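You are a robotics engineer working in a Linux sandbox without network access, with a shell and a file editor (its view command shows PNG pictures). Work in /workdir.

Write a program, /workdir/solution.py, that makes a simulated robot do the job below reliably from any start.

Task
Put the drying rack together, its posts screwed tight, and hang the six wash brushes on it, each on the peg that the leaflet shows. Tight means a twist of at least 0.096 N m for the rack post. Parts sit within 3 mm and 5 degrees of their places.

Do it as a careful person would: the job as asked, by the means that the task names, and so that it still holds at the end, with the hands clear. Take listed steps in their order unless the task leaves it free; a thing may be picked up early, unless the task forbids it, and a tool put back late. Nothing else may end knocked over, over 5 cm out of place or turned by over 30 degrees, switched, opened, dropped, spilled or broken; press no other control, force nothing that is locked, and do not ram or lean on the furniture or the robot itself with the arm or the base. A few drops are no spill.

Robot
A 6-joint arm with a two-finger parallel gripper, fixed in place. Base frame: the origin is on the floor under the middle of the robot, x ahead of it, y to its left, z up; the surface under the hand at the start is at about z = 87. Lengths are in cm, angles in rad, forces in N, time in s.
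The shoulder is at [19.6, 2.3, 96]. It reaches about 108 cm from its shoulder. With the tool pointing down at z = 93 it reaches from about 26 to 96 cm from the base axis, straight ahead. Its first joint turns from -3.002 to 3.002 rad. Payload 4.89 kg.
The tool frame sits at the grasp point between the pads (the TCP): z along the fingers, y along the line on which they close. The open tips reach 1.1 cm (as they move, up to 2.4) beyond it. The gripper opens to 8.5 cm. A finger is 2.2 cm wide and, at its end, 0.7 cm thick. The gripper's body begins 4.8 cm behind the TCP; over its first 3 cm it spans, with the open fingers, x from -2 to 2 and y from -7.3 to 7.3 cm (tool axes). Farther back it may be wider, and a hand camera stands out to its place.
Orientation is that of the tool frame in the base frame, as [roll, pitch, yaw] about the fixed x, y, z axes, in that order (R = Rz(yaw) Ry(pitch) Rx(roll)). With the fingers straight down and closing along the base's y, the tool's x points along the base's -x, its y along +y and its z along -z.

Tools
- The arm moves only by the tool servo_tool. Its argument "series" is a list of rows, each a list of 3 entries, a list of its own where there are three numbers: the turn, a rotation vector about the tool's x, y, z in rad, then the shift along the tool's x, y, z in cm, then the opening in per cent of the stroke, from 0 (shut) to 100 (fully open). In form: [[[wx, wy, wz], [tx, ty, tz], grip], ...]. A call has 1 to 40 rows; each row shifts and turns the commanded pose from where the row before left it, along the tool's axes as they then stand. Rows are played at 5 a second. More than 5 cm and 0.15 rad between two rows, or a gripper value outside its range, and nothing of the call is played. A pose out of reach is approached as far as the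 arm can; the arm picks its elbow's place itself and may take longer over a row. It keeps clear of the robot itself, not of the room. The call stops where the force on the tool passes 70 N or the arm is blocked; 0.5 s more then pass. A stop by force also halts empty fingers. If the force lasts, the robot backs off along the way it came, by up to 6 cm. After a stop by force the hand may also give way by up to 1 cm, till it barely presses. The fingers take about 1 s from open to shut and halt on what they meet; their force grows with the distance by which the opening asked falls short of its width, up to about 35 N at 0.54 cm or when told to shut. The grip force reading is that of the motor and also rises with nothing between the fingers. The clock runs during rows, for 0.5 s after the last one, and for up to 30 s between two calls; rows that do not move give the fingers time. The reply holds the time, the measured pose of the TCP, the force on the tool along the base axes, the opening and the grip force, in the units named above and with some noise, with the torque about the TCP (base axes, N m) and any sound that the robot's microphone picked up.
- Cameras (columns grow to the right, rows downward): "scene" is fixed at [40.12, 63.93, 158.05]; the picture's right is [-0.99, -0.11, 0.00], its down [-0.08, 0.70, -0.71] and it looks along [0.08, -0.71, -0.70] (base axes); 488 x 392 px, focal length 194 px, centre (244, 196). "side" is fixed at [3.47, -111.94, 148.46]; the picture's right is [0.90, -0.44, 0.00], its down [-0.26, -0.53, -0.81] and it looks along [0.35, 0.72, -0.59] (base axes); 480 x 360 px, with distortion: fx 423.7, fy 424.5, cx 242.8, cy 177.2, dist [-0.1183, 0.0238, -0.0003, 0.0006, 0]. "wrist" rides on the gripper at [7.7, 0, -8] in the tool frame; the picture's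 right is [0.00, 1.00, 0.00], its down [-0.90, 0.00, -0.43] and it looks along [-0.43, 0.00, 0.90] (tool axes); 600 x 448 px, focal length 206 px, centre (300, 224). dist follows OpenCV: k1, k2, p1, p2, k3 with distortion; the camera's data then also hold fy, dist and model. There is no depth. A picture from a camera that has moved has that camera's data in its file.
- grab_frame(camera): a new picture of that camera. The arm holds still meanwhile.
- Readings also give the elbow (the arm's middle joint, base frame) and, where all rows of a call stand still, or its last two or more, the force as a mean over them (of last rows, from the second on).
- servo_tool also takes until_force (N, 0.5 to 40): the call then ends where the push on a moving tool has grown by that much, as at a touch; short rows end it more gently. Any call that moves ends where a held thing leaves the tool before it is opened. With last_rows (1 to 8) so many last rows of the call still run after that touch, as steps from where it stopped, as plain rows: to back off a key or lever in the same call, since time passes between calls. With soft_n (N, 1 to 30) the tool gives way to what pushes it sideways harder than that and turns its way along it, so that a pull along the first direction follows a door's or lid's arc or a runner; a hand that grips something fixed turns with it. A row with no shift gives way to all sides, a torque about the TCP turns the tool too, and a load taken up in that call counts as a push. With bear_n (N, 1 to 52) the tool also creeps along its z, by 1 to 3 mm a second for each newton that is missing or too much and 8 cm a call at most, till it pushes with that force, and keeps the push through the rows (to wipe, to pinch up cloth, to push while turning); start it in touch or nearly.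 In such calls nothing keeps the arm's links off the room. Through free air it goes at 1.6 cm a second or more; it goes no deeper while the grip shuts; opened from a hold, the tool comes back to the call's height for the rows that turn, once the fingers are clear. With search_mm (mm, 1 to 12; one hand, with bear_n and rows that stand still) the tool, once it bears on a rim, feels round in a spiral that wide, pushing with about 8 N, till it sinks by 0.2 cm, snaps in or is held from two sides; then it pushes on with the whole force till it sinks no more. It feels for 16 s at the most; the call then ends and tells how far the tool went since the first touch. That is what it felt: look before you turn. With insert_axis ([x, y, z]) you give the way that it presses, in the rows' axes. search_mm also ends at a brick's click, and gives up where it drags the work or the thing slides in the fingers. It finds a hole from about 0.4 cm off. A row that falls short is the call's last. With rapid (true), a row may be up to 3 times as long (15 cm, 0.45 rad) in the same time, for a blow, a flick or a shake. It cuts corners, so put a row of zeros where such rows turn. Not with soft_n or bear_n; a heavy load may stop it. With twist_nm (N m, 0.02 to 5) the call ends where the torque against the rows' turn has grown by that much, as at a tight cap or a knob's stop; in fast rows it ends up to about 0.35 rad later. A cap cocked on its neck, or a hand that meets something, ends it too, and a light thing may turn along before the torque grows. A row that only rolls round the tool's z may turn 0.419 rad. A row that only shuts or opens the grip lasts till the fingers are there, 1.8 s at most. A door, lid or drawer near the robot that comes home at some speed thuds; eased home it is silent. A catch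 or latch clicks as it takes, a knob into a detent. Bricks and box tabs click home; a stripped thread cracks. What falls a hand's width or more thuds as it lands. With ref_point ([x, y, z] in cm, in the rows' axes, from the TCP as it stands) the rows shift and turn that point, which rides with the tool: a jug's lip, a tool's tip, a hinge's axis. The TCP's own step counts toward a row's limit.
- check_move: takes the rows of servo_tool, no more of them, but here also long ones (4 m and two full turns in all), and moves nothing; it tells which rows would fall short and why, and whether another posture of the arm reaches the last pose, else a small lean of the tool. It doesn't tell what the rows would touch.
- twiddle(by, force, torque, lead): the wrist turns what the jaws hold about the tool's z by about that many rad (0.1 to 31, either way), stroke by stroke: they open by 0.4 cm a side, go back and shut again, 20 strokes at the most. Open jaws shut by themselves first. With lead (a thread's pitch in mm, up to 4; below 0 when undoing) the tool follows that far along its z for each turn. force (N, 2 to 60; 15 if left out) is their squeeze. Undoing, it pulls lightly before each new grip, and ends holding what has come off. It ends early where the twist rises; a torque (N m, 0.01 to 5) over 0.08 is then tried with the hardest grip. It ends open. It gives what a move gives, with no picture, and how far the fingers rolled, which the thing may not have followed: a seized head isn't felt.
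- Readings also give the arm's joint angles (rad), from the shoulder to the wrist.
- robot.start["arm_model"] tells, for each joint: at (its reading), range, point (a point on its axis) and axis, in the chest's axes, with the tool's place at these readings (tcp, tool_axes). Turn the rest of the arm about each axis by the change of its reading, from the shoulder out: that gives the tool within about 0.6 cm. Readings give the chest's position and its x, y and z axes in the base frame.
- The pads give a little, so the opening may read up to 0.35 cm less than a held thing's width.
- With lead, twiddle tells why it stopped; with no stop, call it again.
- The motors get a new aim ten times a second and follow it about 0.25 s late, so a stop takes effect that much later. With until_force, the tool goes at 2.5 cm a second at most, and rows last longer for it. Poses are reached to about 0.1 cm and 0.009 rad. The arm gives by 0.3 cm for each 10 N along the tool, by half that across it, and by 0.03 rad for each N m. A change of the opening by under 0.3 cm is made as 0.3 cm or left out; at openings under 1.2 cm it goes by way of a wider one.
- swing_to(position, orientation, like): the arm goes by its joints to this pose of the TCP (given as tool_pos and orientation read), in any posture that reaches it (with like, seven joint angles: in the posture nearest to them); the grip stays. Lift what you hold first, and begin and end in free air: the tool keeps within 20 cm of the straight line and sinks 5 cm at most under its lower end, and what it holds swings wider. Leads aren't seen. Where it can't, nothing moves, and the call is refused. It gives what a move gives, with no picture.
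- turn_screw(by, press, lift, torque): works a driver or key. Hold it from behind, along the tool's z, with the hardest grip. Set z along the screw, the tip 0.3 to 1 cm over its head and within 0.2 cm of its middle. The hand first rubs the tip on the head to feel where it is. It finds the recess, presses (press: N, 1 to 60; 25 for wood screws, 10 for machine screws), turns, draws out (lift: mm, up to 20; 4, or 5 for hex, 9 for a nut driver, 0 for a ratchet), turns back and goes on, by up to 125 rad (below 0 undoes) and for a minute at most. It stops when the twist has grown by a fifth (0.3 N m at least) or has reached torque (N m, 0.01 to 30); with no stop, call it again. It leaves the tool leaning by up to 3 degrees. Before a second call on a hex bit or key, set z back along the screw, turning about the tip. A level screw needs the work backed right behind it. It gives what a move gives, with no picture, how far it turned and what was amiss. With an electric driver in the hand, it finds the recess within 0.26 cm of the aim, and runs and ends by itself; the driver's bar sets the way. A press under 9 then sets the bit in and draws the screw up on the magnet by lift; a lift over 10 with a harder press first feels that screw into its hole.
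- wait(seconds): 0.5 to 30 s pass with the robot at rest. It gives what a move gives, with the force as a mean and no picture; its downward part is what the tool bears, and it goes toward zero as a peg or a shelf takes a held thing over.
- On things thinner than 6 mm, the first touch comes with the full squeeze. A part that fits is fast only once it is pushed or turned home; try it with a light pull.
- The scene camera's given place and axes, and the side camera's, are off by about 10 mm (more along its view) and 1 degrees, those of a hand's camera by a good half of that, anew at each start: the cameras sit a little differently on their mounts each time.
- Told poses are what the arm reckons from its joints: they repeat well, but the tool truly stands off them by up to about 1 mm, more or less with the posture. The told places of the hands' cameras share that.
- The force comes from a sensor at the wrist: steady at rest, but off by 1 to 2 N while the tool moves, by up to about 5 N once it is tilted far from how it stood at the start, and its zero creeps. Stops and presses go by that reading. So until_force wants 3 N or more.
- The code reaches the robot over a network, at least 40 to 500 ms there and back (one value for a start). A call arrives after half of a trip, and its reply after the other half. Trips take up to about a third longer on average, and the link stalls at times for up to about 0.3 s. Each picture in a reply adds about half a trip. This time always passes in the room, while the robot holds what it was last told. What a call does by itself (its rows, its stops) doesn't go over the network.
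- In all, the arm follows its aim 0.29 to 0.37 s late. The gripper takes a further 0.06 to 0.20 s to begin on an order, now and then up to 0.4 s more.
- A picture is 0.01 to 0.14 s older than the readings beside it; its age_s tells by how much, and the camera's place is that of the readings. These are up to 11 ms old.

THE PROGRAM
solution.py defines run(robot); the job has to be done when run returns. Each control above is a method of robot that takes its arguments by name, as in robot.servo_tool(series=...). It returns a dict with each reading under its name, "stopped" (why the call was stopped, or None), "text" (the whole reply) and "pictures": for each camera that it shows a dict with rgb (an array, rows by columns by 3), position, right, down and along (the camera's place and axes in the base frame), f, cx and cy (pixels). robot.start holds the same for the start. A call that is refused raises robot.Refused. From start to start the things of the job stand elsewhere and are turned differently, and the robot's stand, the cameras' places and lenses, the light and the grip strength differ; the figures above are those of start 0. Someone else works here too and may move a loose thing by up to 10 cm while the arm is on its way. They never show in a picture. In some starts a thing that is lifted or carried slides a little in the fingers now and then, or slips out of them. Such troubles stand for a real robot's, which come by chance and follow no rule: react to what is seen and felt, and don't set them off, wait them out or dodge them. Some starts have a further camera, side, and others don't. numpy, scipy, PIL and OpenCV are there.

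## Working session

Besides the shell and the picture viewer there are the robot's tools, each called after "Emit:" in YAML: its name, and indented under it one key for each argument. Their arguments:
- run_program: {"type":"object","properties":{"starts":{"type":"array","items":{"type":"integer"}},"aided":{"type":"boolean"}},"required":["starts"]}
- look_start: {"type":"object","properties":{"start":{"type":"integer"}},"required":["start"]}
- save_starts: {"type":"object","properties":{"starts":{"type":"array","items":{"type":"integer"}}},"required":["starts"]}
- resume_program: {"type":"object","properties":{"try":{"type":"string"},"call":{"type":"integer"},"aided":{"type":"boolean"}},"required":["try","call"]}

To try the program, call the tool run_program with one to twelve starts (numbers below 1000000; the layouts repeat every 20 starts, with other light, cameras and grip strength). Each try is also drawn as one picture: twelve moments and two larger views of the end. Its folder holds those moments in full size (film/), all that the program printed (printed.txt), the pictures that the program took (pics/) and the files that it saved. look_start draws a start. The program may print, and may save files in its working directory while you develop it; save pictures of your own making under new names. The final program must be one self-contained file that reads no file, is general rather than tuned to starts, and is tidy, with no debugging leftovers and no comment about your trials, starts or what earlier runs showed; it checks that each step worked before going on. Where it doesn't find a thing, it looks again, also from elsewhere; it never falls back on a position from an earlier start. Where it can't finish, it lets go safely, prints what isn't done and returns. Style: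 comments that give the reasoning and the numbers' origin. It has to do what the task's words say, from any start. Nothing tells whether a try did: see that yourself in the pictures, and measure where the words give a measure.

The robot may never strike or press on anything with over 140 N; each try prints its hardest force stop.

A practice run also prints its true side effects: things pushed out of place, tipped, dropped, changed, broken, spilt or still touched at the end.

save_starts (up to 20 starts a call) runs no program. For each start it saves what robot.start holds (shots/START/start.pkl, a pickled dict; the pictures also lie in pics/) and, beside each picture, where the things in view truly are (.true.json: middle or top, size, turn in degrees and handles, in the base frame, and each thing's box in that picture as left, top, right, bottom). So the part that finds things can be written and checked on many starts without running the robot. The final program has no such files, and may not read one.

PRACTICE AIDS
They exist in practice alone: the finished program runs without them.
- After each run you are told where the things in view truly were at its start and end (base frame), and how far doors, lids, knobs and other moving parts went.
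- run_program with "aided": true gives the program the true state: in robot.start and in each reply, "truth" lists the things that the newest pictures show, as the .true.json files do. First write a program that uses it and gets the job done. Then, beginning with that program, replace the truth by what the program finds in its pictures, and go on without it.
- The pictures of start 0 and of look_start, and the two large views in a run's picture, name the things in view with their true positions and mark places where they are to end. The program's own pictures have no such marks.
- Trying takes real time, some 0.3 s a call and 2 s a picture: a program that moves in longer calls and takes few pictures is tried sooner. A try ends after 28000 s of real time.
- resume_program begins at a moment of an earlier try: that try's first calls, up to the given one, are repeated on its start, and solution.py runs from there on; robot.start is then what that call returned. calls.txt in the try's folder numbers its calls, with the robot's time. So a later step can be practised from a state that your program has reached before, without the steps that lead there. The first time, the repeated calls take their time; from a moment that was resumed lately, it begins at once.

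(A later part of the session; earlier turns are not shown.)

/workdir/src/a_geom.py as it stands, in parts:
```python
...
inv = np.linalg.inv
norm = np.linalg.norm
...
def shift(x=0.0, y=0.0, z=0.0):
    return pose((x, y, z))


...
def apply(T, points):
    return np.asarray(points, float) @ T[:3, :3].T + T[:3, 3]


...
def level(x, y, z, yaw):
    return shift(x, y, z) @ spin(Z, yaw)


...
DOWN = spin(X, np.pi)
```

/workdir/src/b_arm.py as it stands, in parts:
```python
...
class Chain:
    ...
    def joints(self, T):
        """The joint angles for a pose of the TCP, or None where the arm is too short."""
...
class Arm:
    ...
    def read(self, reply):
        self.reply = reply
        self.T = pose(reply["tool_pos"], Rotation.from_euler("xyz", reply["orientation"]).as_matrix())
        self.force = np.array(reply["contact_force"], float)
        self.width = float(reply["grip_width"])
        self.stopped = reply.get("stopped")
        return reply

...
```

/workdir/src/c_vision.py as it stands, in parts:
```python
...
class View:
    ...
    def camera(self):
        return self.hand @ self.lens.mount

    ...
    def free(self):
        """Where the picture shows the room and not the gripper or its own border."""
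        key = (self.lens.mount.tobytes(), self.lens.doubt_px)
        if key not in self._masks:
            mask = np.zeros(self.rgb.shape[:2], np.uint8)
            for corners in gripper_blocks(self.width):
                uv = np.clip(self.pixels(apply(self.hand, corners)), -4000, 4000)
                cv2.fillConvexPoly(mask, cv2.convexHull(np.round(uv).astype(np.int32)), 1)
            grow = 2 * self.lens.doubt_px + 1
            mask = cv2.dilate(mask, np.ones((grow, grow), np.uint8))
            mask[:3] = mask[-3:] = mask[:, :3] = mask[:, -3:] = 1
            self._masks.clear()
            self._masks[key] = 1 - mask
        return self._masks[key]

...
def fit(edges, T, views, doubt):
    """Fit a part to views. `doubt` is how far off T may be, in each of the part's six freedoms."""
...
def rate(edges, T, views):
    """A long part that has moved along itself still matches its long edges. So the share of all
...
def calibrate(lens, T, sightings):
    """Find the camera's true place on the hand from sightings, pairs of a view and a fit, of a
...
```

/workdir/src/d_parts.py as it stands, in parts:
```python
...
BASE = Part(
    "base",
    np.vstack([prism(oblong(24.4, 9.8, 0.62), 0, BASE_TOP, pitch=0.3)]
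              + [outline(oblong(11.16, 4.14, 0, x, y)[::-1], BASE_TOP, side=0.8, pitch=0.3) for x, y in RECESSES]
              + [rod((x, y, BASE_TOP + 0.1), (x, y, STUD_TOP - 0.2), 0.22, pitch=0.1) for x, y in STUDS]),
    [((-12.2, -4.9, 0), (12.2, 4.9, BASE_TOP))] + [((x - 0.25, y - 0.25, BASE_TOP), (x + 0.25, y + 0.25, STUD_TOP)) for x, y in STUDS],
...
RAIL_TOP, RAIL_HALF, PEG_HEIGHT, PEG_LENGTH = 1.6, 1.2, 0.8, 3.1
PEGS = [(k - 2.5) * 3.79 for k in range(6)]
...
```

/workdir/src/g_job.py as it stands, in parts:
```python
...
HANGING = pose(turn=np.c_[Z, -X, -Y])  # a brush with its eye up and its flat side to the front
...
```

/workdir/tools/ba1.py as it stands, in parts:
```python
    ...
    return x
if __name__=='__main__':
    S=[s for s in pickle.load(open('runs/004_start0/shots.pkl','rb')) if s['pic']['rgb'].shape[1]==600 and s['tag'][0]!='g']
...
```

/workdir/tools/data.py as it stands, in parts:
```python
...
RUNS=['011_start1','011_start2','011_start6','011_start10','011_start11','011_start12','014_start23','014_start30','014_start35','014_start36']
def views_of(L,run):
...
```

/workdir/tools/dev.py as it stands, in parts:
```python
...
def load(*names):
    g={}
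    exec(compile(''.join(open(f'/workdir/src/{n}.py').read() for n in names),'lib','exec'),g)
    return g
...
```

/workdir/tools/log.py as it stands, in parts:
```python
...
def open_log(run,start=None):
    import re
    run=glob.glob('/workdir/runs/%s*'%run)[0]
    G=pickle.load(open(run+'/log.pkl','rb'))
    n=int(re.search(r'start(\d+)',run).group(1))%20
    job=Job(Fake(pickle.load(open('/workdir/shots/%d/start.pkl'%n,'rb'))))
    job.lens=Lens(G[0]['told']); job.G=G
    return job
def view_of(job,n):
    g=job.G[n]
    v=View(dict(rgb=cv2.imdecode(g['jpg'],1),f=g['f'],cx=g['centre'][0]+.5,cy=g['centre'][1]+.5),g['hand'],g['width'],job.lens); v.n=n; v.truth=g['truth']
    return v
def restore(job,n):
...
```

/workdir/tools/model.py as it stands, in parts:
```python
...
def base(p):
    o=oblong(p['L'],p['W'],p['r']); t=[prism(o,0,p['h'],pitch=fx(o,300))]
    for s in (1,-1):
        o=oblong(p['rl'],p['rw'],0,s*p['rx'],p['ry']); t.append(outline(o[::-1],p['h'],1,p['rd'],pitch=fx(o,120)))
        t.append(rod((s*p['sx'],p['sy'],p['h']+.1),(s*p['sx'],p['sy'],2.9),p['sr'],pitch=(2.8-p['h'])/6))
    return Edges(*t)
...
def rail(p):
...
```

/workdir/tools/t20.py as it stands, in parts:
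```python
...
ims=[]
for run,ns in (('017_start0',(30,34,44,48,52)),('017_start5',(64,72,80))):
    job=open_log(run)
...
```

View /workdir/my/s.png

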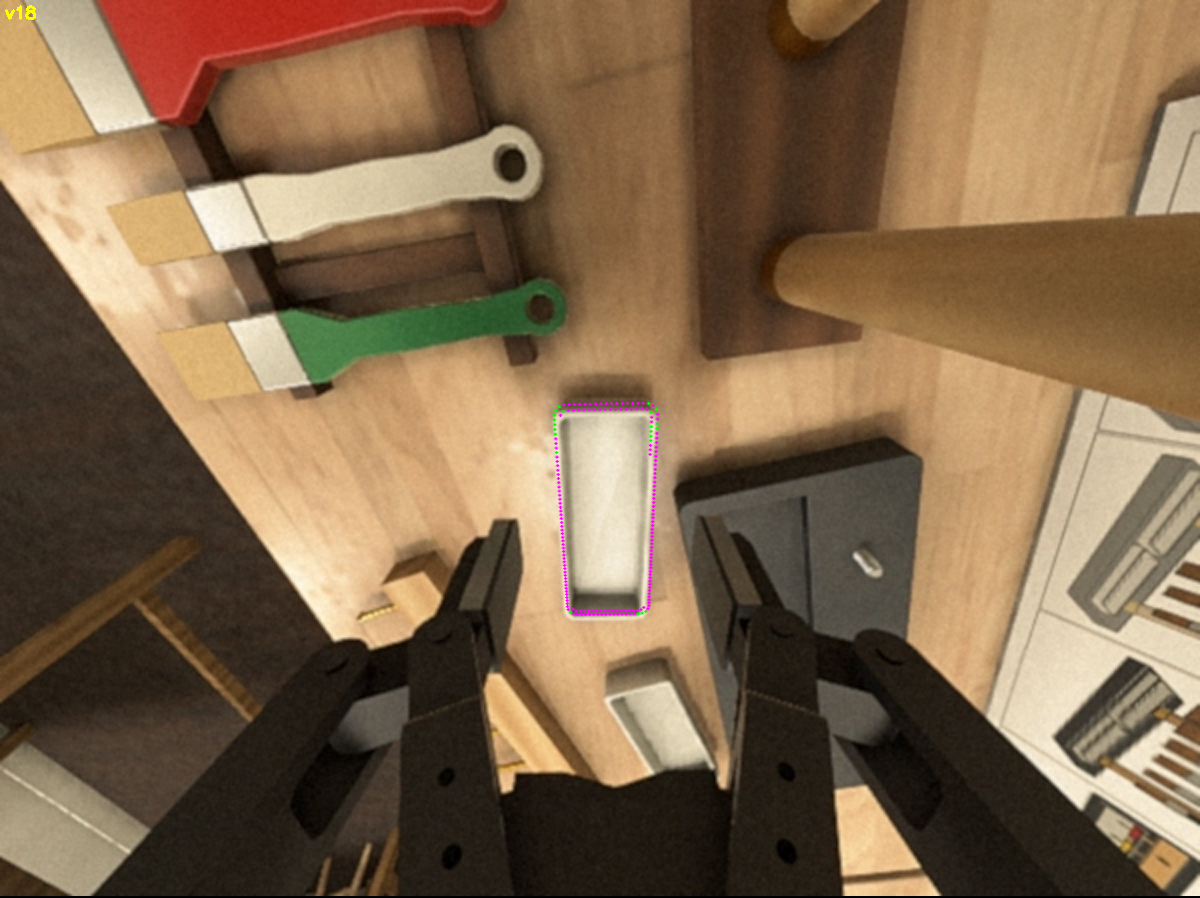

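```bash
cd /workdir && grep -v "fit .* brush\|fit holder" runs/017_start16/printed.txt | cut -c1-250 | sed -n '/== right dish/,$p' | grep -v "fit post\|fit rail\|fit dish\|view\|offset" | head -120 | grep -v "servo t[0-9]* 2  " | cut -c1-230 | head -90; grep "#5 servo" runs/017_start16/printed.txt
```

```text
== right dish #107 cpu 40
    #108 servo t283 6  [46.8, -68.15, 94.83] F [-0.7, -0.6, -1.3] w 5.4  
    #110 servo t285 3  [46.74, -68.64, 93.88] F [-0.5, -0.5, -0.6] w 5.4  
    #111 servo t288 10 {'until_force': 6.0} [47.06, -69.96, 90.26] F [-3.5, 0.3, 1.3] w 5.4  
    #113 servo t292 4  [47.06, -69.95, 92.17] F [-0.1, 0.2, -1.9] w 4.0  
    #114 servo t295 7  [54.15, -70.41, 93.02] F [-1.8, 0.7, -1.3] w 4.0  
      fit base v[38] s0.70 l0.65 n114 step [-0.053  0.045 -0.    -0.    -0.     0.   ] mid [ 55.773 -67.918  88.375]
      fit base v[39] s0.81 l0.68 n113 step [-0.083 -0.035 -0.    -0.     0.     0.   ] mid [ 55.735 -67.837  88.375]
    #119 servo t302 12 {'until_force': 4.0} [54.15, -70.53, 91.43] F [-0.5, 0.2, -0.9] w 4.0 stopped in row 11: the force on the tool changed by as much as was ask 
    #121 servo t306 7  [54.15, -68.73, 96.02] F [-1.2, 0.0, -1.5] w 5.4  
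      fit base v[40] s0.65 l0.88 n199 step [ 0.019  0.    -0.    -0.     0.     0.   ] mid [ 55.735 -67.855  88.375]
== draw the base near #122 cpu 41
    #124 servo t313 15  [54.01, -67.91, 94.9] F [0.3, 0.2, -0.4] w 2.81  
      fit base v[41] s0.55 l0.80 n297 step [ 0.148 -0.044  0.     0.     0.    -0.001] mid [ 55.697 -68.005  88.375]
    #126 servo t315 3  [54.01, -68.06, 93.96] F [0.0, -0.2, -0.5] w 2.81  
    #127 servo t318 7 {'until_force': 6.0} [54.03, -68.03, 90.95] F [-1.1, 0.2, 0.1] w 2.83  
    #129 servo t329 21 {'until_force': 30.0} [45.82, -63.46, 91.06] F [5.7, -3.5, -1.6] w 1.08  
    #131 servo t334 6  [45.6, -63.33, 95.12] F [-0.3, -0.4, -1.5] w 2.76  
    #132 servo t339 19  [50.16, -67.12, 99.73] F [-0.1, 0.4, -1.3] w 2.76  
      fit base v[42] s0.79 l0.86 n216 step [-0.04   0.078 -0.    -0.     0.     0.002] mid [ 47.606 -63.377  88.375]
== right post #133 cpu 42
    #135 servo t346 15  [55.52, -47.98, 111.13] F [-0.3, -0.6, -1.4] w 3.55  
    #137 servo t348 3  [55.6, -48.05, 110.11] F [-0.4, -0.1, -0.6] w 3.55  
    #138 servo t352 16 {'until_force': 6.0} [55.62, -48.05, 103.03] F [-0.5, 0.3, -0.4] w 3.55  
    #140 servo t357 6  [55.61, -48.06, 106.06] F [-0.7, -0.4, -2.6] w 1.96  
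    #141 servo t363 28  [50.31, -70.91, 105.98] F [-0.3, 0.5, -1.6] w 1.96  
      fit base v[44] s0.91 l0.74 n259 step [-0.028 -0.05  -0.    -0.     0.     0.   ] mid [ 47.554 -63.35   88.375]
    #146 servo t371 14 {'until_force': 4.0} [50.37, -70.91, 104.28] F [0.2, -0.9, -1.8] w 1.96 stopped in row 10: the force on the tool changed by as much as was ask 
    #149 twidd t442 0 {'by': 31, 'force': 25, 'torque': 0.15, 'lead': 1.0} [50.34, -70.93, 104.05] F [-0.6, 0.3, -1.5] w 2.95  [('fingers rolled', '20.071'), ('strokes', '7')]
    #150 twidd t479 0 {'by': 31, 'force': 25, 'torque': 0.15, 'lead': 1.0} [50.31, -71.02, 104.02] F [-0.3, 0.2, -1.7] w 2.95 the twist at the wrist rose to the torque asked for [('fingers rolled', '4.835'), ('strokes', '4')]
    #152 servo t483 7  [50.29, -70.83, 108.82] F [-0.4, 0.2, -0.9] w 3.67  [('out of reach, approached as far as the arm can', 'row 4 (row 4: joint 3 at its end (1 is at the shoulder); short by 0.6 cm and 0.0 rad)')]
right post: the arm did not get through: it fell 3.2 cm short
    #153 servo t485 6  [48.56, -68.12, 111.71] F [-0.2, -0.3, -1.7] w 3.67  
    #155 servo t489 10  [54.48, -66.7, 111.22] F [-0.3, 0.5, -1.8] w 3.67  
    #157 servo t492 8  [46.14, -67.95, 110.9] F [0.3, -0.1, -0.4] w 3.64  
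    #159 servo t497 16  [49.58, -65.91, 110.94] F [-1.9, 0.1, -1.1] w 3.64  
== left post #160 cpu 44
    #161 servo t503 14  [56.01, -41.59, 111.05] F [0.2, 0.4, -0.8] w 3.64  
    #163 servo t505 3  [56.22, -41.64, 110.08] F [-0.6, 0.5, -0.7] w 3.64  
    #164 servo t510 16 {'until_force': 6.0} [56.21, -41.64, 103.05] F [-0.4, 0.0, -1.2] w 3.64  
    #166 servo t514 6  [56.19, -41.61, 106.03] F [0.1, 0.0, -2.9] w 1.99  
    #167 servo t521 28  [49.63, -55.68, 106.03] F [0.1, 0.1, -1.9] w 1.99  
      fit base v[50] s0.63 l0.86 n381 step [ 0.016  0.048  0.    -0.    -0.     0.001] mid [ 47.602 -63.365  88.375]
    #172 servo t529 15 {'until_force': 4.0} [49.71, -55.72, 104.26] F [3.1, -0.9, -1.5] w 1.99 stopped in row 11: the force on the tool changed by as much as was ask 
    #175 twidd t600 0 {'by': 31, 'force': 25, 'torque': 0.15, 'lead': 1.0} [49.75, -55.75, 103.92] F [-0.5, 0.1, -1.3] w 2.95  [('fingers rolled', '19.548'), ('strokes', '7')]
    #176 twidd t637 0 {'by': 31, 'force': 25, 'torque': 0.15, 'lead': 1.0} [49.78, -55.68, 103.85] F [-0.3, 0.2, -1.9] w 2.95 the twist at the wrist rose to the torque asked for [('fingers rolled', '5.288'), ('strokes', '4')]
    #178 servo t641 7  [49.8, -55.71, 111.8] F [0.4, 0.4, -1.7] w 3.64  
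    #179 servo t646 17  [44.68, -53.4, 113.41] F [-0.8, -0.9, -1.2] w 3.64  
      fit base v[51] s0.63 l0.74 n558 step [ 0.147  0.087  0.    -0.    -0.     0.001] mid [ 47.696 -63.508  88.375]
== rail #180 cpu 45
    #182 servo t653 21  [38.99, -67.12, 94.39] F [0.4, 0.8, -1.0] w 4.04  
    #184 servo t656 3  [39.03, -67.49, 93.5] F [-0.9, 0.6, -0.9] w 4.04  
    #185 servo t659 9 {'until_force': 6.0} [39.14, -68.46, 89.64] F [-0.4, 0.1, -0.2] w 4.04  
    #187 servo t663 4  [39.15, -68.44, 91.63] F [-0.9, -0.4, -1.5] w 2.4  
    #188 servo t664 3  [36.78, -63.45, 92.13] F [-0.8, -0.3, -2.1] w 2.4  
    #189 servo t667 9  [46.1, -63.02, 111.29] F [-1.1, -0.4, -2.1] w 2.4  
      fit base v[53] s0.60 l0.59 n155 step [-0.093 -0.193 -0.    -0.     0.     0.005] mid [ 47.499 -63.424  88.375]
    #191 servo t670 3  [49.9, -62.79, 111.64] F [-1.6, 0.5, -2.5] w 2.4  
      fit base v[54] s0.96 l0.89 n64 step [-0.085  0.019  0.    -0.     0.    -0.009] mid [ 47.514 -63.338  88.375]
    #194 servo t674 18 {'until_force': 4.0} [49.94, -62.8, 110.65] F [0.2, -0.4, -2.0] w 2.4 stopped in row 8: the force on the tool changed by as much as was aske 
    #195 servo t692 8 {'bear_n': 10, 'search_mm': 4} [50.89, -62.99, 108.99] F [-5.2, 9.9, 7.1] w 2.4  [('the tool went since the first touch', '[0.92, -0.21, 0.03]')]
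    #196 servo t694 7  [50.0, -63.07, 111.19] F [-0.4, -1.0, -2.1] w 2.4  
rail: the arm did not get through: it fell 0.6 cm short
    #197 servo t696 3  [45.87, -62.83, 111.68] F [-0.4, -0.6, -2.3] w 2.4  
      fit base v[55] s0.54 l0.62 n171 step [ 0.043  0.055  0.    -0.     0.     0.008] mid [ 47.571 -63.378  88.375]
    #199 servo t698 3  [49.88, -62.72, 111.6] F [-1.6, 0.3, -2.0] w 2.4  
      fit base v[56] s0.95 l0.88 n63 step [-0.002  0.048  0.    -0.    -0.    -0.001] mid [ 47.618 -63.374  88.375]
    #202 servo t703 17 {'until_force': 4.0} [49.99, -62.81, 110.68] F [-0.2, -0.7, -0.4] w 2.4 stopped in row 8: the force on the tool changed by as much as was aske 
    #203 servo t707 8 {'bear_n': 10, 'search_mm': 4} [50.11, -62.86, 108.85] F [-1.3, -0.6, -0.3] w 2.4 stopped in row 8: it sank and bears again, or is held from two sides;  [('the tool went since the first touch', '[0.09, -0.06,
    #205 servo t711 7  [49.95, -61.6, 113.65] F [-1.0, 0.0, -1.4] w 4.0  
      fit base v[57] s0.26 l0.15 n518 step [-0.025  0.014  0.    -0.     0.    -0.001] mid [ 47.631 -63.349  88.375]
== red brush #206 cpu 46
    #208 servo t723 40  [45.83, -39.57, 106.81] F [0.0, 0.4, -2.0] w 2.71  
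    #209 servo t726 7  [45.72, -39.05, 94.75] F [0.5, 0.5, -1.3] w 2.71  
    #211 servo t728 3  [45.3, -39.13, 93.81] F [0.3, 0.0, -1.1] w 2.71  
    #212 servo t731 10 {'until_force': 6.0} [43.93, -39.03, 90.09] F [0.5, 1.1, -1.4] w 2.71  
    #214 servo t735 4  [43.94, -39.0, 92.13] F [-0.3, 0.4, -1.9] w 1.36  
    #215 servo t741 26  [41.57, -54.32, 102.79] F [1.3, -1.3, 1.0] w 1.36  
    #222 servo t751 14 {'until_force': 3.0} [45.09, -54.09, 103.38] F [1.7, -1.3, 0.1] w 1.36  
    #223 servo t753 4  [45.08, -54.11, 103.11] F [1.5, -1.0, 0.7] w 1.36  
    #225 servo t757 6  [41.09, -54.28, 103.12] F [1.4, -0.4, -0.1] w 2.71  
      fit base v[62] s0.50 l0.54 n496 step [ 0.128  0.15   0.    -0.    -0.    -0.001] mid [ 47.774 -63.495  88.375]
== yellow brush #226 cpu 47
    #227 servo t762 11  [41.4, -26.43, 95.38] F [0.3, -0.7, -0.5] w 2.71  
    #229 servo t764 3  [41.85, -26.58, 94.42] F [-0.2, -0.2, -1.2] w 2.71  
    #230 servo t767 9 {'until_force': 6.0} [43.22, -26.73, 90.65] F [0.5, -0.5, -0.7] w 2.71  
    #5 servo t13 17  [7.99, -45.96, 117.96] F [-0.6, 0.9, -1.2] w 8.52  [('out of reach, approached as far as the arm can', "row 15 (row 15: the arm would meet the robot's body; short by 1.8 cm and 0.035 rad)")]
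```

```bash
cd /workdir/tools && cat > t22.py <<'E'
from log import *
job=open_log('017_start16'); ch=job.arm.chain
print(vars(ch))
print(job.robot.start['arm_model'])
print(ch.joints(level(50.29,-70.83,108.82,0)@DOWN))
n=len(job.G)-1
for k,g in enumerate(job.G[-3:]): print(k,g['call'],g['held'])
v=restore(job,n); b=job.brushes[1]; k=1
print(apply(inv(job.desk),b.middle), [apply(inv(job.desk),p.middle) for p in job.posts], job.fixtures[-1], inv(job.desk)@job.fixtures[-1][0])
seat = shift(PEGS[k], -RAIL_HALF - PEG_LENGTH / 2, PEG_HEIGHT) @ HANGING
berth=[job.rail.T@shift(0,y,0)@seat for y in (-3.6,-2.5,0)]
room=job.room(b,width=2.7,loaded=False)
def g(T):
    gaps,q=room.gaps(T)
    return 'x %s'%ch.joints(T) if gaps is None else '%.2f(%d)'%(gaps[1:].min(),gaps[1:].argmin()+1)+(' table' if gaps[0]<0 else '')
for grip in b.part.grips:
    print(grip.T[:3,3].round(1),grip.T[:3,0].round(2),g(b.T@grip.T),g(b.T@grip.T@shift(z=-5)),'|',*[g(T@grip.T) for T in berth[::2]])
E
python3 t22.py
```

```text
{'foot': array([ 5.99,  0.  , 95.99]), 'upper': np.float64(42.502050194888916), 'fore': np.float64(39.19777795594804), 'shoulder_side': np.float64(13.800379999999999), 'elbow_side': np.float64(0.7021969999999998), 'wrist_side': np.float64(13.402248000000002), 'wrist_link': np.float64(10.000206673237221), 'hand': np.float64(24.206026375169003), 'low': array([-2.967, -1.658,  0.035, -1.152, -2.967, -3.054]), 'high': array([2.967, 1.955, 2.862, 4.765, 2.967, 3.054])}
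{'at': [-1.37253, 0.05393, 0.0, 1.51809, 1.57062, 1.57027, -1.37323], 'range': [[-2.96706, 2.96706], [-1.65806, 1.95477], [0.0, 0.0], [0.03491, 2.86234], [-1.15192, 4.76475], [-2.96706, 2.96706], [-3.05433, 3.05433]], 'point': [[6.0, 0.0, 0.0], [19.53, 2.72, 0.0], [19.53, 2.72, 0.0], [7.14, -2.11, 42.44], [14.86, -40.54, 42.39], [27.31, -38.04, 42.39], [29.28, -47.83, 32.38]], 'axis': [[0.0, 0.0, 1.0], [0.9804, 0.1969, 0.0], [0.0, 0.0, 0.0], [0.9804, 0.1969, 0.0], [-0.9804, -0.1969, 0.0], [-0.1969, 0.9804, 0.0014], [0.0003, 0.0015, -1.0]], 'slides': [False, False, False, False, False, False, False], 'tcp': [29.29, -47.81, 18.17], 'tool_axes': [[-1.0, -0.0006, -0.0003], [-0.0006, 1.0, 0.0015], [0.0003, 0.0015, -1.0]]}
[-1.173  1.013  0.178  1.191  1.571  1.969]
0 220 7
1 226 None
2 228 None
[-45.193 -10.499   1.55 ] [array([ 0.091, -8.314, 11.35 ]), array([-15.045,  -6.914,  11.35 ])] (array([[  0.139,   0.99 ,   0.   ,  71.357],
       [ -0.99 ,   0.139,   0.   , -29.078],
       [  0.   ,   0.   ,   1.   ,  95.875],
       [  0.   ,   0.   ,   0.   ,   1.   ]]), array([16.5  , 11.862,  9.1  ])) [[  1.      0.      0.    -38.5  ]
 [  0.      1.      0.     18.138]
 [  0.      0.      1.      9.1  ]
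 [  0.      0.      0.      1.   ]]
[-3.7  0.   1.8] [ 0.94  0.   -0.34] 0.41(3) -1.27(3) | 2.55(22) 0.38(22)
[-3.3  0.   1.8] [ 0.88  0.   -0.48] -0.65(3) -3.00(3) | 2.57(22) 0.37(22)
[-4.   0.   1.7] [ 0.98  0.   -0.2 ] 0.74(26) 0.76(3) | 2.53(22) x [-1.531  0.494  1.797  2.255  2.941  1.534]
[-3.   0.   1.7] [ 0.8   0.   -0.61] -2.30(3) -4.39(3) | 2.58(22) 0.31(22)
[-3.7  0.   2.4] [ 0.94  0.   -0.34] 0.41(3) -1.27(3) | 3.17(22) 0.98(22)
[-3.3  0.   2.4] [ 0.88  0.   -0.48] -0.65(3) -3.00(3) | 3.19(22) 0.98(22)
[-4.   0.   2.4] [ 0.98  0.   -0.2 ] 1.23(26) 0.76(3) | 3.14(22) x [-1.542  0.483  1.796  2.187  2.941  1.477]
[-3.   0.   2.4] [ 0.8   0.   -0.61] -2.15(3) -4.39(3) | 3.20(22) 0.91(22)
[-2.2  0.   1.8] [ 0.94  0.   -0.34] -1.06(3) -2.74(3) | 2.56(22) 0.39(22)
[-1.8  0.   1.8] [ 0.88  0.   -0.48] -2.12(3) -4.47(3) | 2.58(22) 0.38(22)
[-2.5  0.   1.7] [ 0.98  0.   -0.2 ] 0.27(3) -0.71(3) | 2.53(22) x [-1.531  0.471  1.785  2.22   2.941  1.534]
[-1.5  0.   1.7] [ 0.8   0.   -0.61] -3.75(3) -5.86(3) | 2.58(22) 0.20(18)
[-2.2  0.   2.4] [ 0.94  0.   -0.34] -1.06(3) -2.74(3) | 3.02(17) 0.98(22)
[-1.8  0.   2.4] [ 0.88  0.   -0.48] -2.12(3) -4.47(3) | 3.03(17) 0.98(22)
[-2.5  0.   2.4] [ 0.98  0.   -0.2 ] 0.27(3) -0.71(3) | 3.01(17) x [-1.542  0.46   1.784  2.153  2.941  1.477]
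[-1.5  0.   2.4] [ 0.8   0.   -0.61] -3.38(3) -5.86(3) | 3.04(17) 0.80(18)
[-4.5  0.   2.2] [1. 0. 0.] 1.18(26) 3.85(3) | x [-1.608  0.612  1.46   0.502  3.057  0.   ] x [-1.547  0.625  1.438  0.492  3.118  0.   ]
[-4.5 -0.   2.2] [-1.  0.  0.] 1.18(26) 4.77(26) | x [-1.608  0.612  1.46   0.502  3.057 -3.142] x [-1.547  0.625  1.438  0.492  3.118 -3.142]
[-5.3  0.   2.4] [0.94 0.   0.34] 1.22(26) 4.45(27) | 3.17(22) 0.97(22)
[-5.3 -0.   2.4] [-0.94  0.   -0.34] 1.22(26) 4.45(27) | 3.17(22) 0.97(22)
[-3.7  0.   2.4] [ 0.94  0.   -0.34] 0.41(3) -1.27(3) | 3.17(22) 0.98(22)
[-3.7 -0.   2.4] [-0.94  0.    0.34] 1.23(26) 4.46(3) | 3.17(22) 0.98(22)
[-2.2  0.   2.2] [1. 0. 0.] 1.19(26) 1.60(3) | x [-1.608  0.587  1.437  0.453  3.057  0.   ] x [-1.547  0.6    1.414  0.444  3.118  0.   ]
[-2.2 -0.   2.2] [-1.  0.  0.] 1.19(26) 4.77(26) | x [-1.608  0.587  1.437  0.453  3.057 -3.142] x [-1.547  0.6    1.414  0.444  3.118 -3.142]
[-3.   0.   2.4] [0.94 0.   0.34] 1.24(26) 4.57(26) | 3.16(17) 0.98(22)
[-3.  -0.   2.4] [-0.94  0.   -0.34] 1.24(26) 4.57(26) | 3.16(17) 0.98(22)
[-1.4  0.   2.4] [ 0.94  0.   -0.34] -1.84(3) -3.52(3) | 2.64(17) 0.79(18)
[-1.4 -0.   2.4] [-0.94  0.    0.34] 1.25(26) 2.30(3) | 2.64(17) 0.79(18)
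```

```bash
cd /workdir && python3 - <<'E'
s=open('src/c_vision.py').read()
a='''        self.slope = norm(grey + 2.0 * (change - grey), axis=2) / np.sqrt(3)
'''
assert a in s
open('/tmp/c_vision_orig.py','w').write(s)
E
cd tools && cat > t23.py <<'E'
from log import *
from data import RUNS,views_of,true_poses
import sys
CAL=pickle.load(open('cal.pkl','rb'))
def sets():
    for r in ('017_start0','017_start5','017_start16'):
        job=open_log(r); n=next(k for k,g in enumerate(job.G) if g['doubt_px']==4); restore(job,n)
        yield r,job.lens,job.base.T,[view_of(job,k) for k in range(n-8,n)]
    for r in RUNS:
        V,lens,th=views_of(L,r); lens.mount,B=CAL[r]; lens.doubt_px=4
        yield r,lens,B,[v for v in V if v.tag=='cal']
if __name__=='__main__':
  for r,lens,B,V in sets():
    m0=lens.mount.copy(); raw=[v.rgb.copy() for v in V]; out=[]
    for gam in (1.0,1.6,2.2):
        lens.mount=m0.copy(); T=B
        for v,x in zip(V,raw): v.rgb=(255*(x/255)**gam).astype(np.float32)
        for it in range(2):
            S=[(v,fit(BASE.edges,T,[v],np.repeat([0.3,0.3/40],3))) for v in V]; S=[s for s in S if s[1].merit>.5]
            T,ag=calibrate(lens,T,S)
        d=np.array([(norm(v.camera[:3,3]-T[:3,3]),norm(v.camera[:3,3]-(v.camera@inv(v.hand@mm)@f.T)[:3,3])) for (v,f),mm in zip(S,[lens.mount]*9)])
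        S=[(v,fit(BASE.edges,T,[v],np.repeat([0.3,0.3/40],3))) for v in V]
        e=np.array([(norm(v.camera[:3,3]-T[:3,3]),norm(v.camera[:3,3]-f.T[:3,3])-norm(v.camera[:3,3]-T[:3,3])) for v,f in S if f.merit>.5])
        out.append('g%.1f z %5.2f slope %5.2f rms %.3f s%.2f'%(gam,T[2,3]-87,np.polyfit(e[:,0],e[:,1],1)[0]*100,e[:,1].std(),rate(BASE.edges,T,V).support))
    print(r.ljust(12),' | '.join(out),flush=True)
E
export OMP_NUM_THREADS=1 OPENBLAS_NUM_THREADS=1; time python3 t23.py
```

```text
017_start0   g1.0 z -0.05 slope  0.07 rms 0.015 s0.87 | g1.6 z -0.03 slope -0.03 rms 0.016 s0.88 | g2.2 z -0.03 slope -0.14 rms 0.019 s0.87
017_start5   g1.0 z -0.06 slope -0.15 rms 0.023 s0.88 | g1.6 z -0.06 slope -0.24 rms 0.025 s0.89 | g2.2 z -0.05 slope -0.38 rms 0.037 s0.88
017_start16  g1.0 z -0.23 slope  0.07 rms 0.012 s0.79 | g1.6 z -0.23 slope -0.17 rms 0.016 s0.81 | g2.2 z -0.22 slope -0.39 rms 0.028 s0.80
011_start1   g1.0 z -0.05 slope  0.22 rms 0.029 s0.86 | g1.6 z -0.03 slope  0.11 rms 0.029 s0.87 | g2.2 z -0.03 slope  0.04 rms 0.030 s0.86
011_start2   g1.0 z  0.08 slope  0.24 rms 0.041 s0.79 | g1.6 z  0.07 slope  0.12 rms 0.035 s0.82 | g2.2 z  0.09 slope -0.07 rms 0.035 s0.81
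011_start6   g1.0 z  0.07 slope  0.12 rms 0.014 s0.84 | g1.6 z  0.09 slope  0.06 rms 0.016 s0.85 | g2.2 z  0.12 slope -0.08 rms 0.021 s0.84
011_start10  g1.0 z  0.11 slope  0.02 rms 0.024 s0.84 | g1.6 z  0.13 slope -0.08 rms 0.031 s0.85 | g2.2 z  0.12 slope -0.13 rms 0.032 s0.83
011_start11  g1.0 z -0.02 slope  0.25 rms 0.021 s0.82 | g1.6 z -0.02 slope  0.02 rms 0.023 s0.82 | g2.2 z -0.01 slope -0.18 rms 0.033 s0.79
011_start12  g1.0 z  0.09 slope  0.20 rms 0.023 s0.83 | g1.6 z  0.11 slope  0.10 rms 0.017 s0.83 | g2.2 z  0.12 slope -0.03 rms 0.018 s0.80
014_start23  g1.0 z  0.06 slope  0.26 rms 0.031 s0.80 | g1.6 z  0.08 slope  0.04 rms 0.020 s0.81 | g2.2 z  0.07 slope -0.13 rms 0.024 s0.80
014_start30  g1.0 z  0.13 slope  0.28 rms 0.027 s0.82 | g1.6 z  0.13 slope  0.21 rms 0.029 s0.84 | g2.2 z  0.17 slope  0.11 rms 0.029 s0.84
014_start35  g1.0 z  0.03 slope  0.14 rms 0.030 s0.82 | g1.6 z  0.05 slope  0.05 rms 0.027 s0.82 | g2.2 z  0.05 slope -0.03 rms 0.027 s0.81
014_start36  g1.0 z -0.00 slope  0.34 rms 0.030 s0.83 | g1.6 z  0.03 slope  0.16 rms 0.018 s0.84 | g2.2 z  0.00 slope  0.17 rms 0.018 s0.84
real	0m52.556s
user	0m51.715s
sys	0m0.711s
```

```bash
cd /workdir && ls && wc -l src/*.py && cat src/a_geom.py src/b_arm.py
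```

```text
build.sh
dev.sh
my
pics
runs
shots
solution.py
src
start0
tools
   86 src/a_geom.py
  173 src/b_arm.py
   84 src/c_search.py
  371 src/c_vision.py
  152 src/d_parts.py
  118 src/e_room.py
   35 src/exp_head.py
  312 src/f_bench.py
  353 src/g_job.py
   64 src/x_dev.py
   16 src/x_exp.py
   18 src/y1.py
   26 src/y2.py
   25 src/y3.py
   27 src/y4.py
   22 src/y5.py
   29 src/y6.py
   19 src/y7.py
 1930 total
import copy
import itertools

import cv2
import numpy as np
from scipy.linalg import eigh
from scipy.ndimage import gaussian_filter1d, maximum_filter, maximum_filter1d
from scipy.optimize import least_squares
from scipy.spatial.transform import Rotation

# ---------------------------------------------------------------------------------------------
# Poses: 4 x 4 matrices, cm and rad.
# ---------------------------------------------------------------------------------------------
X, Y, Z = np.eye(3)
inv = np.linalg.inv
norm = np.linalg.norm


def pose(place=(0, 0, 0), turn=None):
    T = np.eye(4)
    T[:3, 3] = place
    if turn is not None:
        T[:3, :3] = turn
    return T


def shift(x=0.0, y=0.0, z=0.0):
    return pose((x, y, z))


def spin(axis, angle):
    return pose(turn=Rotation.from_rotvec(np.multiply(axis, angle)).as_matrix())


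def nudge(step):
    """The small move given as three shifts and a rotation vector."""
    return pose(step[:3], Rotation.from_rotvec(step[3:]).as_matrix())


def step_between(A, B):
    """The step, in A's axes, for which A @ nudge(step) is B."""
    D = inv(A) @ B
    return np.r_[D[:3, 3], Rotation.from_matrix(D[:3, :3]).as_rotvec()]


def apply(T, points):
    return np.asarray(points, float) @ T[:3, :3].T + T[:3, 3]


def unit(v):
    return v / np.maximum(norm(v, axis=-1, keepdims=True), 1e-9)


def wrap(angle):
    return (angle + np.pi) % (2 * np.pi) - np.pi


def heading(T):
    return np.arctan2(T[1, 0], T[0, 0])


def level(x, y, z, yaw):
    return shift(x, y, z) @ spin(Z, yaw)


def bearing(v):
    return np.arctan2(v[1], v[0])


def apart(A, B):
    return norm(A[:3, 3] - B[:3, 3])


def lean(T):
    """The angle between a pose's z and the vertical."""
    return np.arccos(np.clip(T[2, 2], -1, 1))


def block(low, high, T=np.eye(4)):
    """A box between two corners in T's axes, as its middle's pose and its half sizes."""
    low, high = np.array(low, float), np.array(high, float)
    return T @ pose((low + high) / 2), (high - low) / 2


# Fingers straight down, with the camera on the side of the x axis.
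DOWN = spin(X, np.pi)


# ---------------------------------------------------------------------------------------------
# The arm: kinematics, and moves given as poses in the base frame.
# ---------------------------------------------------------------------------------------------
class Trouble(Exception):
    """A step did not go as it should; the message says what was seen or felt."""


class Chain:
    """The six joints, in the posture that the arm starts in: elbow up, wrist not flipped."""

    def __init__(self, start):
        model = start["arm_model"]
        point = np.array(model["point"], float) + start["chest position"]
        axis = np.array(model["axis"], float)
        across = axis[1]

        def in_plane(v):
            return norm(v - across * (v @ across))

        wrist = point[5] + axis[5] * ((point[6] - point[5]) @ axis[5])
        self.foot = point[0]
        self.upper, self.fore = in_plane(point[3] - point[1]), in_plane(point[4] - point[3])
        self.shoulder_side = (point[1] - point[0]) @ across
        self.elbow_side = (point[3] - point[0]) @ across
        self.wrist_side = (wrist - point[0]) @ across
        self.wrist_link = in_plane(wrist - point[4])
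        self.hand = norm(np.array(model["tcp"]) + start["chest position"] - wrist)
        self.low, self.high = np.array(model["range"], float)[[0, 1, 3, 4, 5, 6]].T

    def joints(self, T):
        """The joint angles for a pose of the TCP, or None where the arm is too short."""
        z = T[:3, 2]
        wrist = T[:3, 3] - self.hand * z - self.foot
        radius = np.hypot(wrist[0], wrist[1])
        if radius < self.wrist_side + 1:
            return None
        q1 = np.arctan2(wrist[1], wrist[0]) - np.arcsin(self.wrist_side / radius)
        out, across = self._plane(q1)
        q5 = np.arccos(np.clip(-z @ across, -1, 1))
        link = unit(np.cross(z, across))
        ahead, up = (wrist - self.wrist_link * link) @ out, (wrist - self.wrist_link * link)[2]
        bend = (ahead ** 2 + up ** 2 - self.upper ** 2 - self.fore ** 2) / (2 * self.upper * self.fore)
        if abs(bend) > 1:
            return None
        q3 = np.arccos(bend)
        q2 = np.arctan2(ahead, up) - np.arctan2(self.fore * np.sin(q3), self.upper + self.fore * bend)
        q4 = q2 + q3 - np.arctan2(-link[2], link @ out)
        q6 = np.arctan2(np.cross(-link, T[:3, 0]) @ z, -link @ T[:3, 0])
        return np.array([q1, q2, q3, q4, q5, q6])

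    def spare(self, q):
        """How far the joint nearest to its limit is from it."""
        return -1.0 if q is None else min((q - self.low).min(), (self.high - q).min())

    def radius(self, z):
        """How far from the foot the tool gets pointing down at height z, with the elbow still bent."""
        stretch = 0.98 * (self.upper + self.fore)
        return np.hypot(np.sqrt(stretch ** 2 - (z + self.hand - self.foot[2]) ** 2) + self.wrist_link, self.wrist_side)

    def turn(self, q):
        """The tool's axes at these joint angles."""
        out, across = self._plane(q[0])
        pitch = q[1] + q[2] - q[3]
        link = np.cos(pitch) * out - np.sin(pitch) * Z
        z = np.sin(q[4]) * np.cross(across, link) - np.cos(q[4]) * across
        x = -np.cos(q[5]) * link - np.sin(q[5]) * np.cross(z, link)
        return np.c_[x, np.cross(z, x), z]

    def spheres(self, T, q):
        """Rows of x, y, z and radius that cover the forearm and the wrist."""
        out, across = self._plane(q[0])
        wrist = T[:3, 3] - self.hand * T[:3, 2]
        middle = wrist - self.wrist_link * unit(np.cross(T[:3, 2], across))
        fore_end = middle - (self.wrist_side - self.elbow_side) * across
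        elbow = self.foot + self.upper * (np.sin(q[1]) * out + np.cos(q[1]) * Z) + self.elbow_side * across
        links = ((wrist, middle, 3), (middle, fore_end, 4), (fore_end, elbow, 9))
        centres = np.vstack([np.linspace(a, b, count) for a, b, count in links])
        return np.c_[centres, np.full(len(centres), 5.8)]

    @staticmethod
    def _plane(q1):
        return np.array([np.cos(q1), np.sin(q1), 0]), np.array([-np.sin(q1), np.cos(q1), 0])


STROKE = 8.5  # cm between the open fingers


class Arm:
    """Keeps the readings and the commanded pose, from which the rows of each call go on."""

    def __init__(self, robot):
        self.robot = robot
        self.chain = Chain(robot.start)
        self.read(robot.start)
        self.aim = self.T.copy()
        self.opening = min(100 * self.width / STROKE, 100.0)

    def read(self, reply):
        self.reply = reply
        self.T = pose(reply["tool_pos"], Rotation.from_euler("xyz", reply["orientation"]).as_matrix())
        self.force = np.array(reply["contact_force"], float)
        self.width = float(reply["grip_width"])
        self.stopped = reply.get("stopped")
        return reply

    def adopt(self, reply):
        """Take the readings of a call that moved the commanded pose by itself."""
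        self.read(reply)
        self.aim = self.T.copy()
        return reply

    def play(self, poses, settle=1, **options):
        """Go through these poses, one a row. True unless the call was stopped."""
        rows = []
        for T in list(poses) + [poses[-1] if len(poses) else self.aim] * settle:
            step = step_between(self.aim, T)
            rows.append([step[3:].tolist(), step[:3].tolist(), self.opening])
            self.aim = T
        for first in range(0, len(rows), 40):
            self.read(self.robot.servo_tool(series=rows[first:first + 40], **options))
            if self.stopped or "bear_n" in options or "soft_n" in options:
                self.aim = self.T.copy()
            if self.stopped:
                return False
        return True

    def way(self, start, goal, stride=3.0, swing=0.12):
        """Poses along the straight line, turning the way round that the last joint allows."""
        a, b = self.chain.joints(start), self.chain.joints(goal)
        step = step_between(start, goal)
        if norm(step[3:]) < 0.3 or a is None or b is None:
            def turn(s):
                return (start @ nudge(step * s))[:3, :3]
        else:
            def turn(s):
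                return self.chain.turn(a + (b - a) * s)
        fine = Rotation.from_matrix([turn(s) for s in np.linspace(0, 1, 13)])
        angle = 12 * (fine[:-1].inv() * fine[1:]).magnitude().max()
        count = int(np.ceil(max(apart(start, goal) / stride, angle / swing, 1)))
        return [pose(start[:3, 3] + (goal[:3, 3] - start[:3, 3]) * s, turn(s))
                for s in np.arange(1, count) / count] + [goal]

    def route(self, goals, **pace):
        poses = [self.aim]
        for goal in goals:
            poses += self.way(poses[-1], goal, **pace)
        return poses[1:]

    def go(self, *goals, **pace):
        """A move through free air. If it meets something, the hand goes a little way back."""
        poses = [self.aim] + self.route(goals, **pace)
        if not self.play(poses[1:]) or apart(self.T, goals[-1]) > 0.6:
            why = self.stopped or "it fell %.1f cm short" % apart(self.T, goals[-1])
            self.aim = self.T.copy()
            if norm(self.force) > 20 or "force" in why:
                came = poses[:1 + int(np.argmin([norm(step_between(self.T, T) * (1, 1, 1, 20, 20, 20)) for T in poses]))]
                self.play(self.route(came[-2:][::-1], stride=1.0))
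            raise Trouble("the arm did not get through: %s" % why.split(";")[0])
        # The arm stands within half a step (0.05 cm, 0.0045 rad) of its aim. Any more is sag or
        # drift, which the next move is to make good.
        gap, turn = self.T[:3, 3] - self.aim[:3, 3], step_between(self.aim, self.T)[3:]
        self.aim = pose(gap - np.clip(gap, -0.06, 0.06)) @ self.aim @ spin(turn - np.clip(turn, -0.006, 0.006), 1)

    def feel(self, goal, force, stride=0.3):
        """A slow move that ends at a touch. True if it touched."""
        return not self.play(self.route([goal], stride=stride, swing=0.03), until_force=force)

    def fingers(self, width):
        self.opening = float(np.clip(100 * width / STROKE, 0, 100))
        self.play([], settle=2)
        return self.width
```

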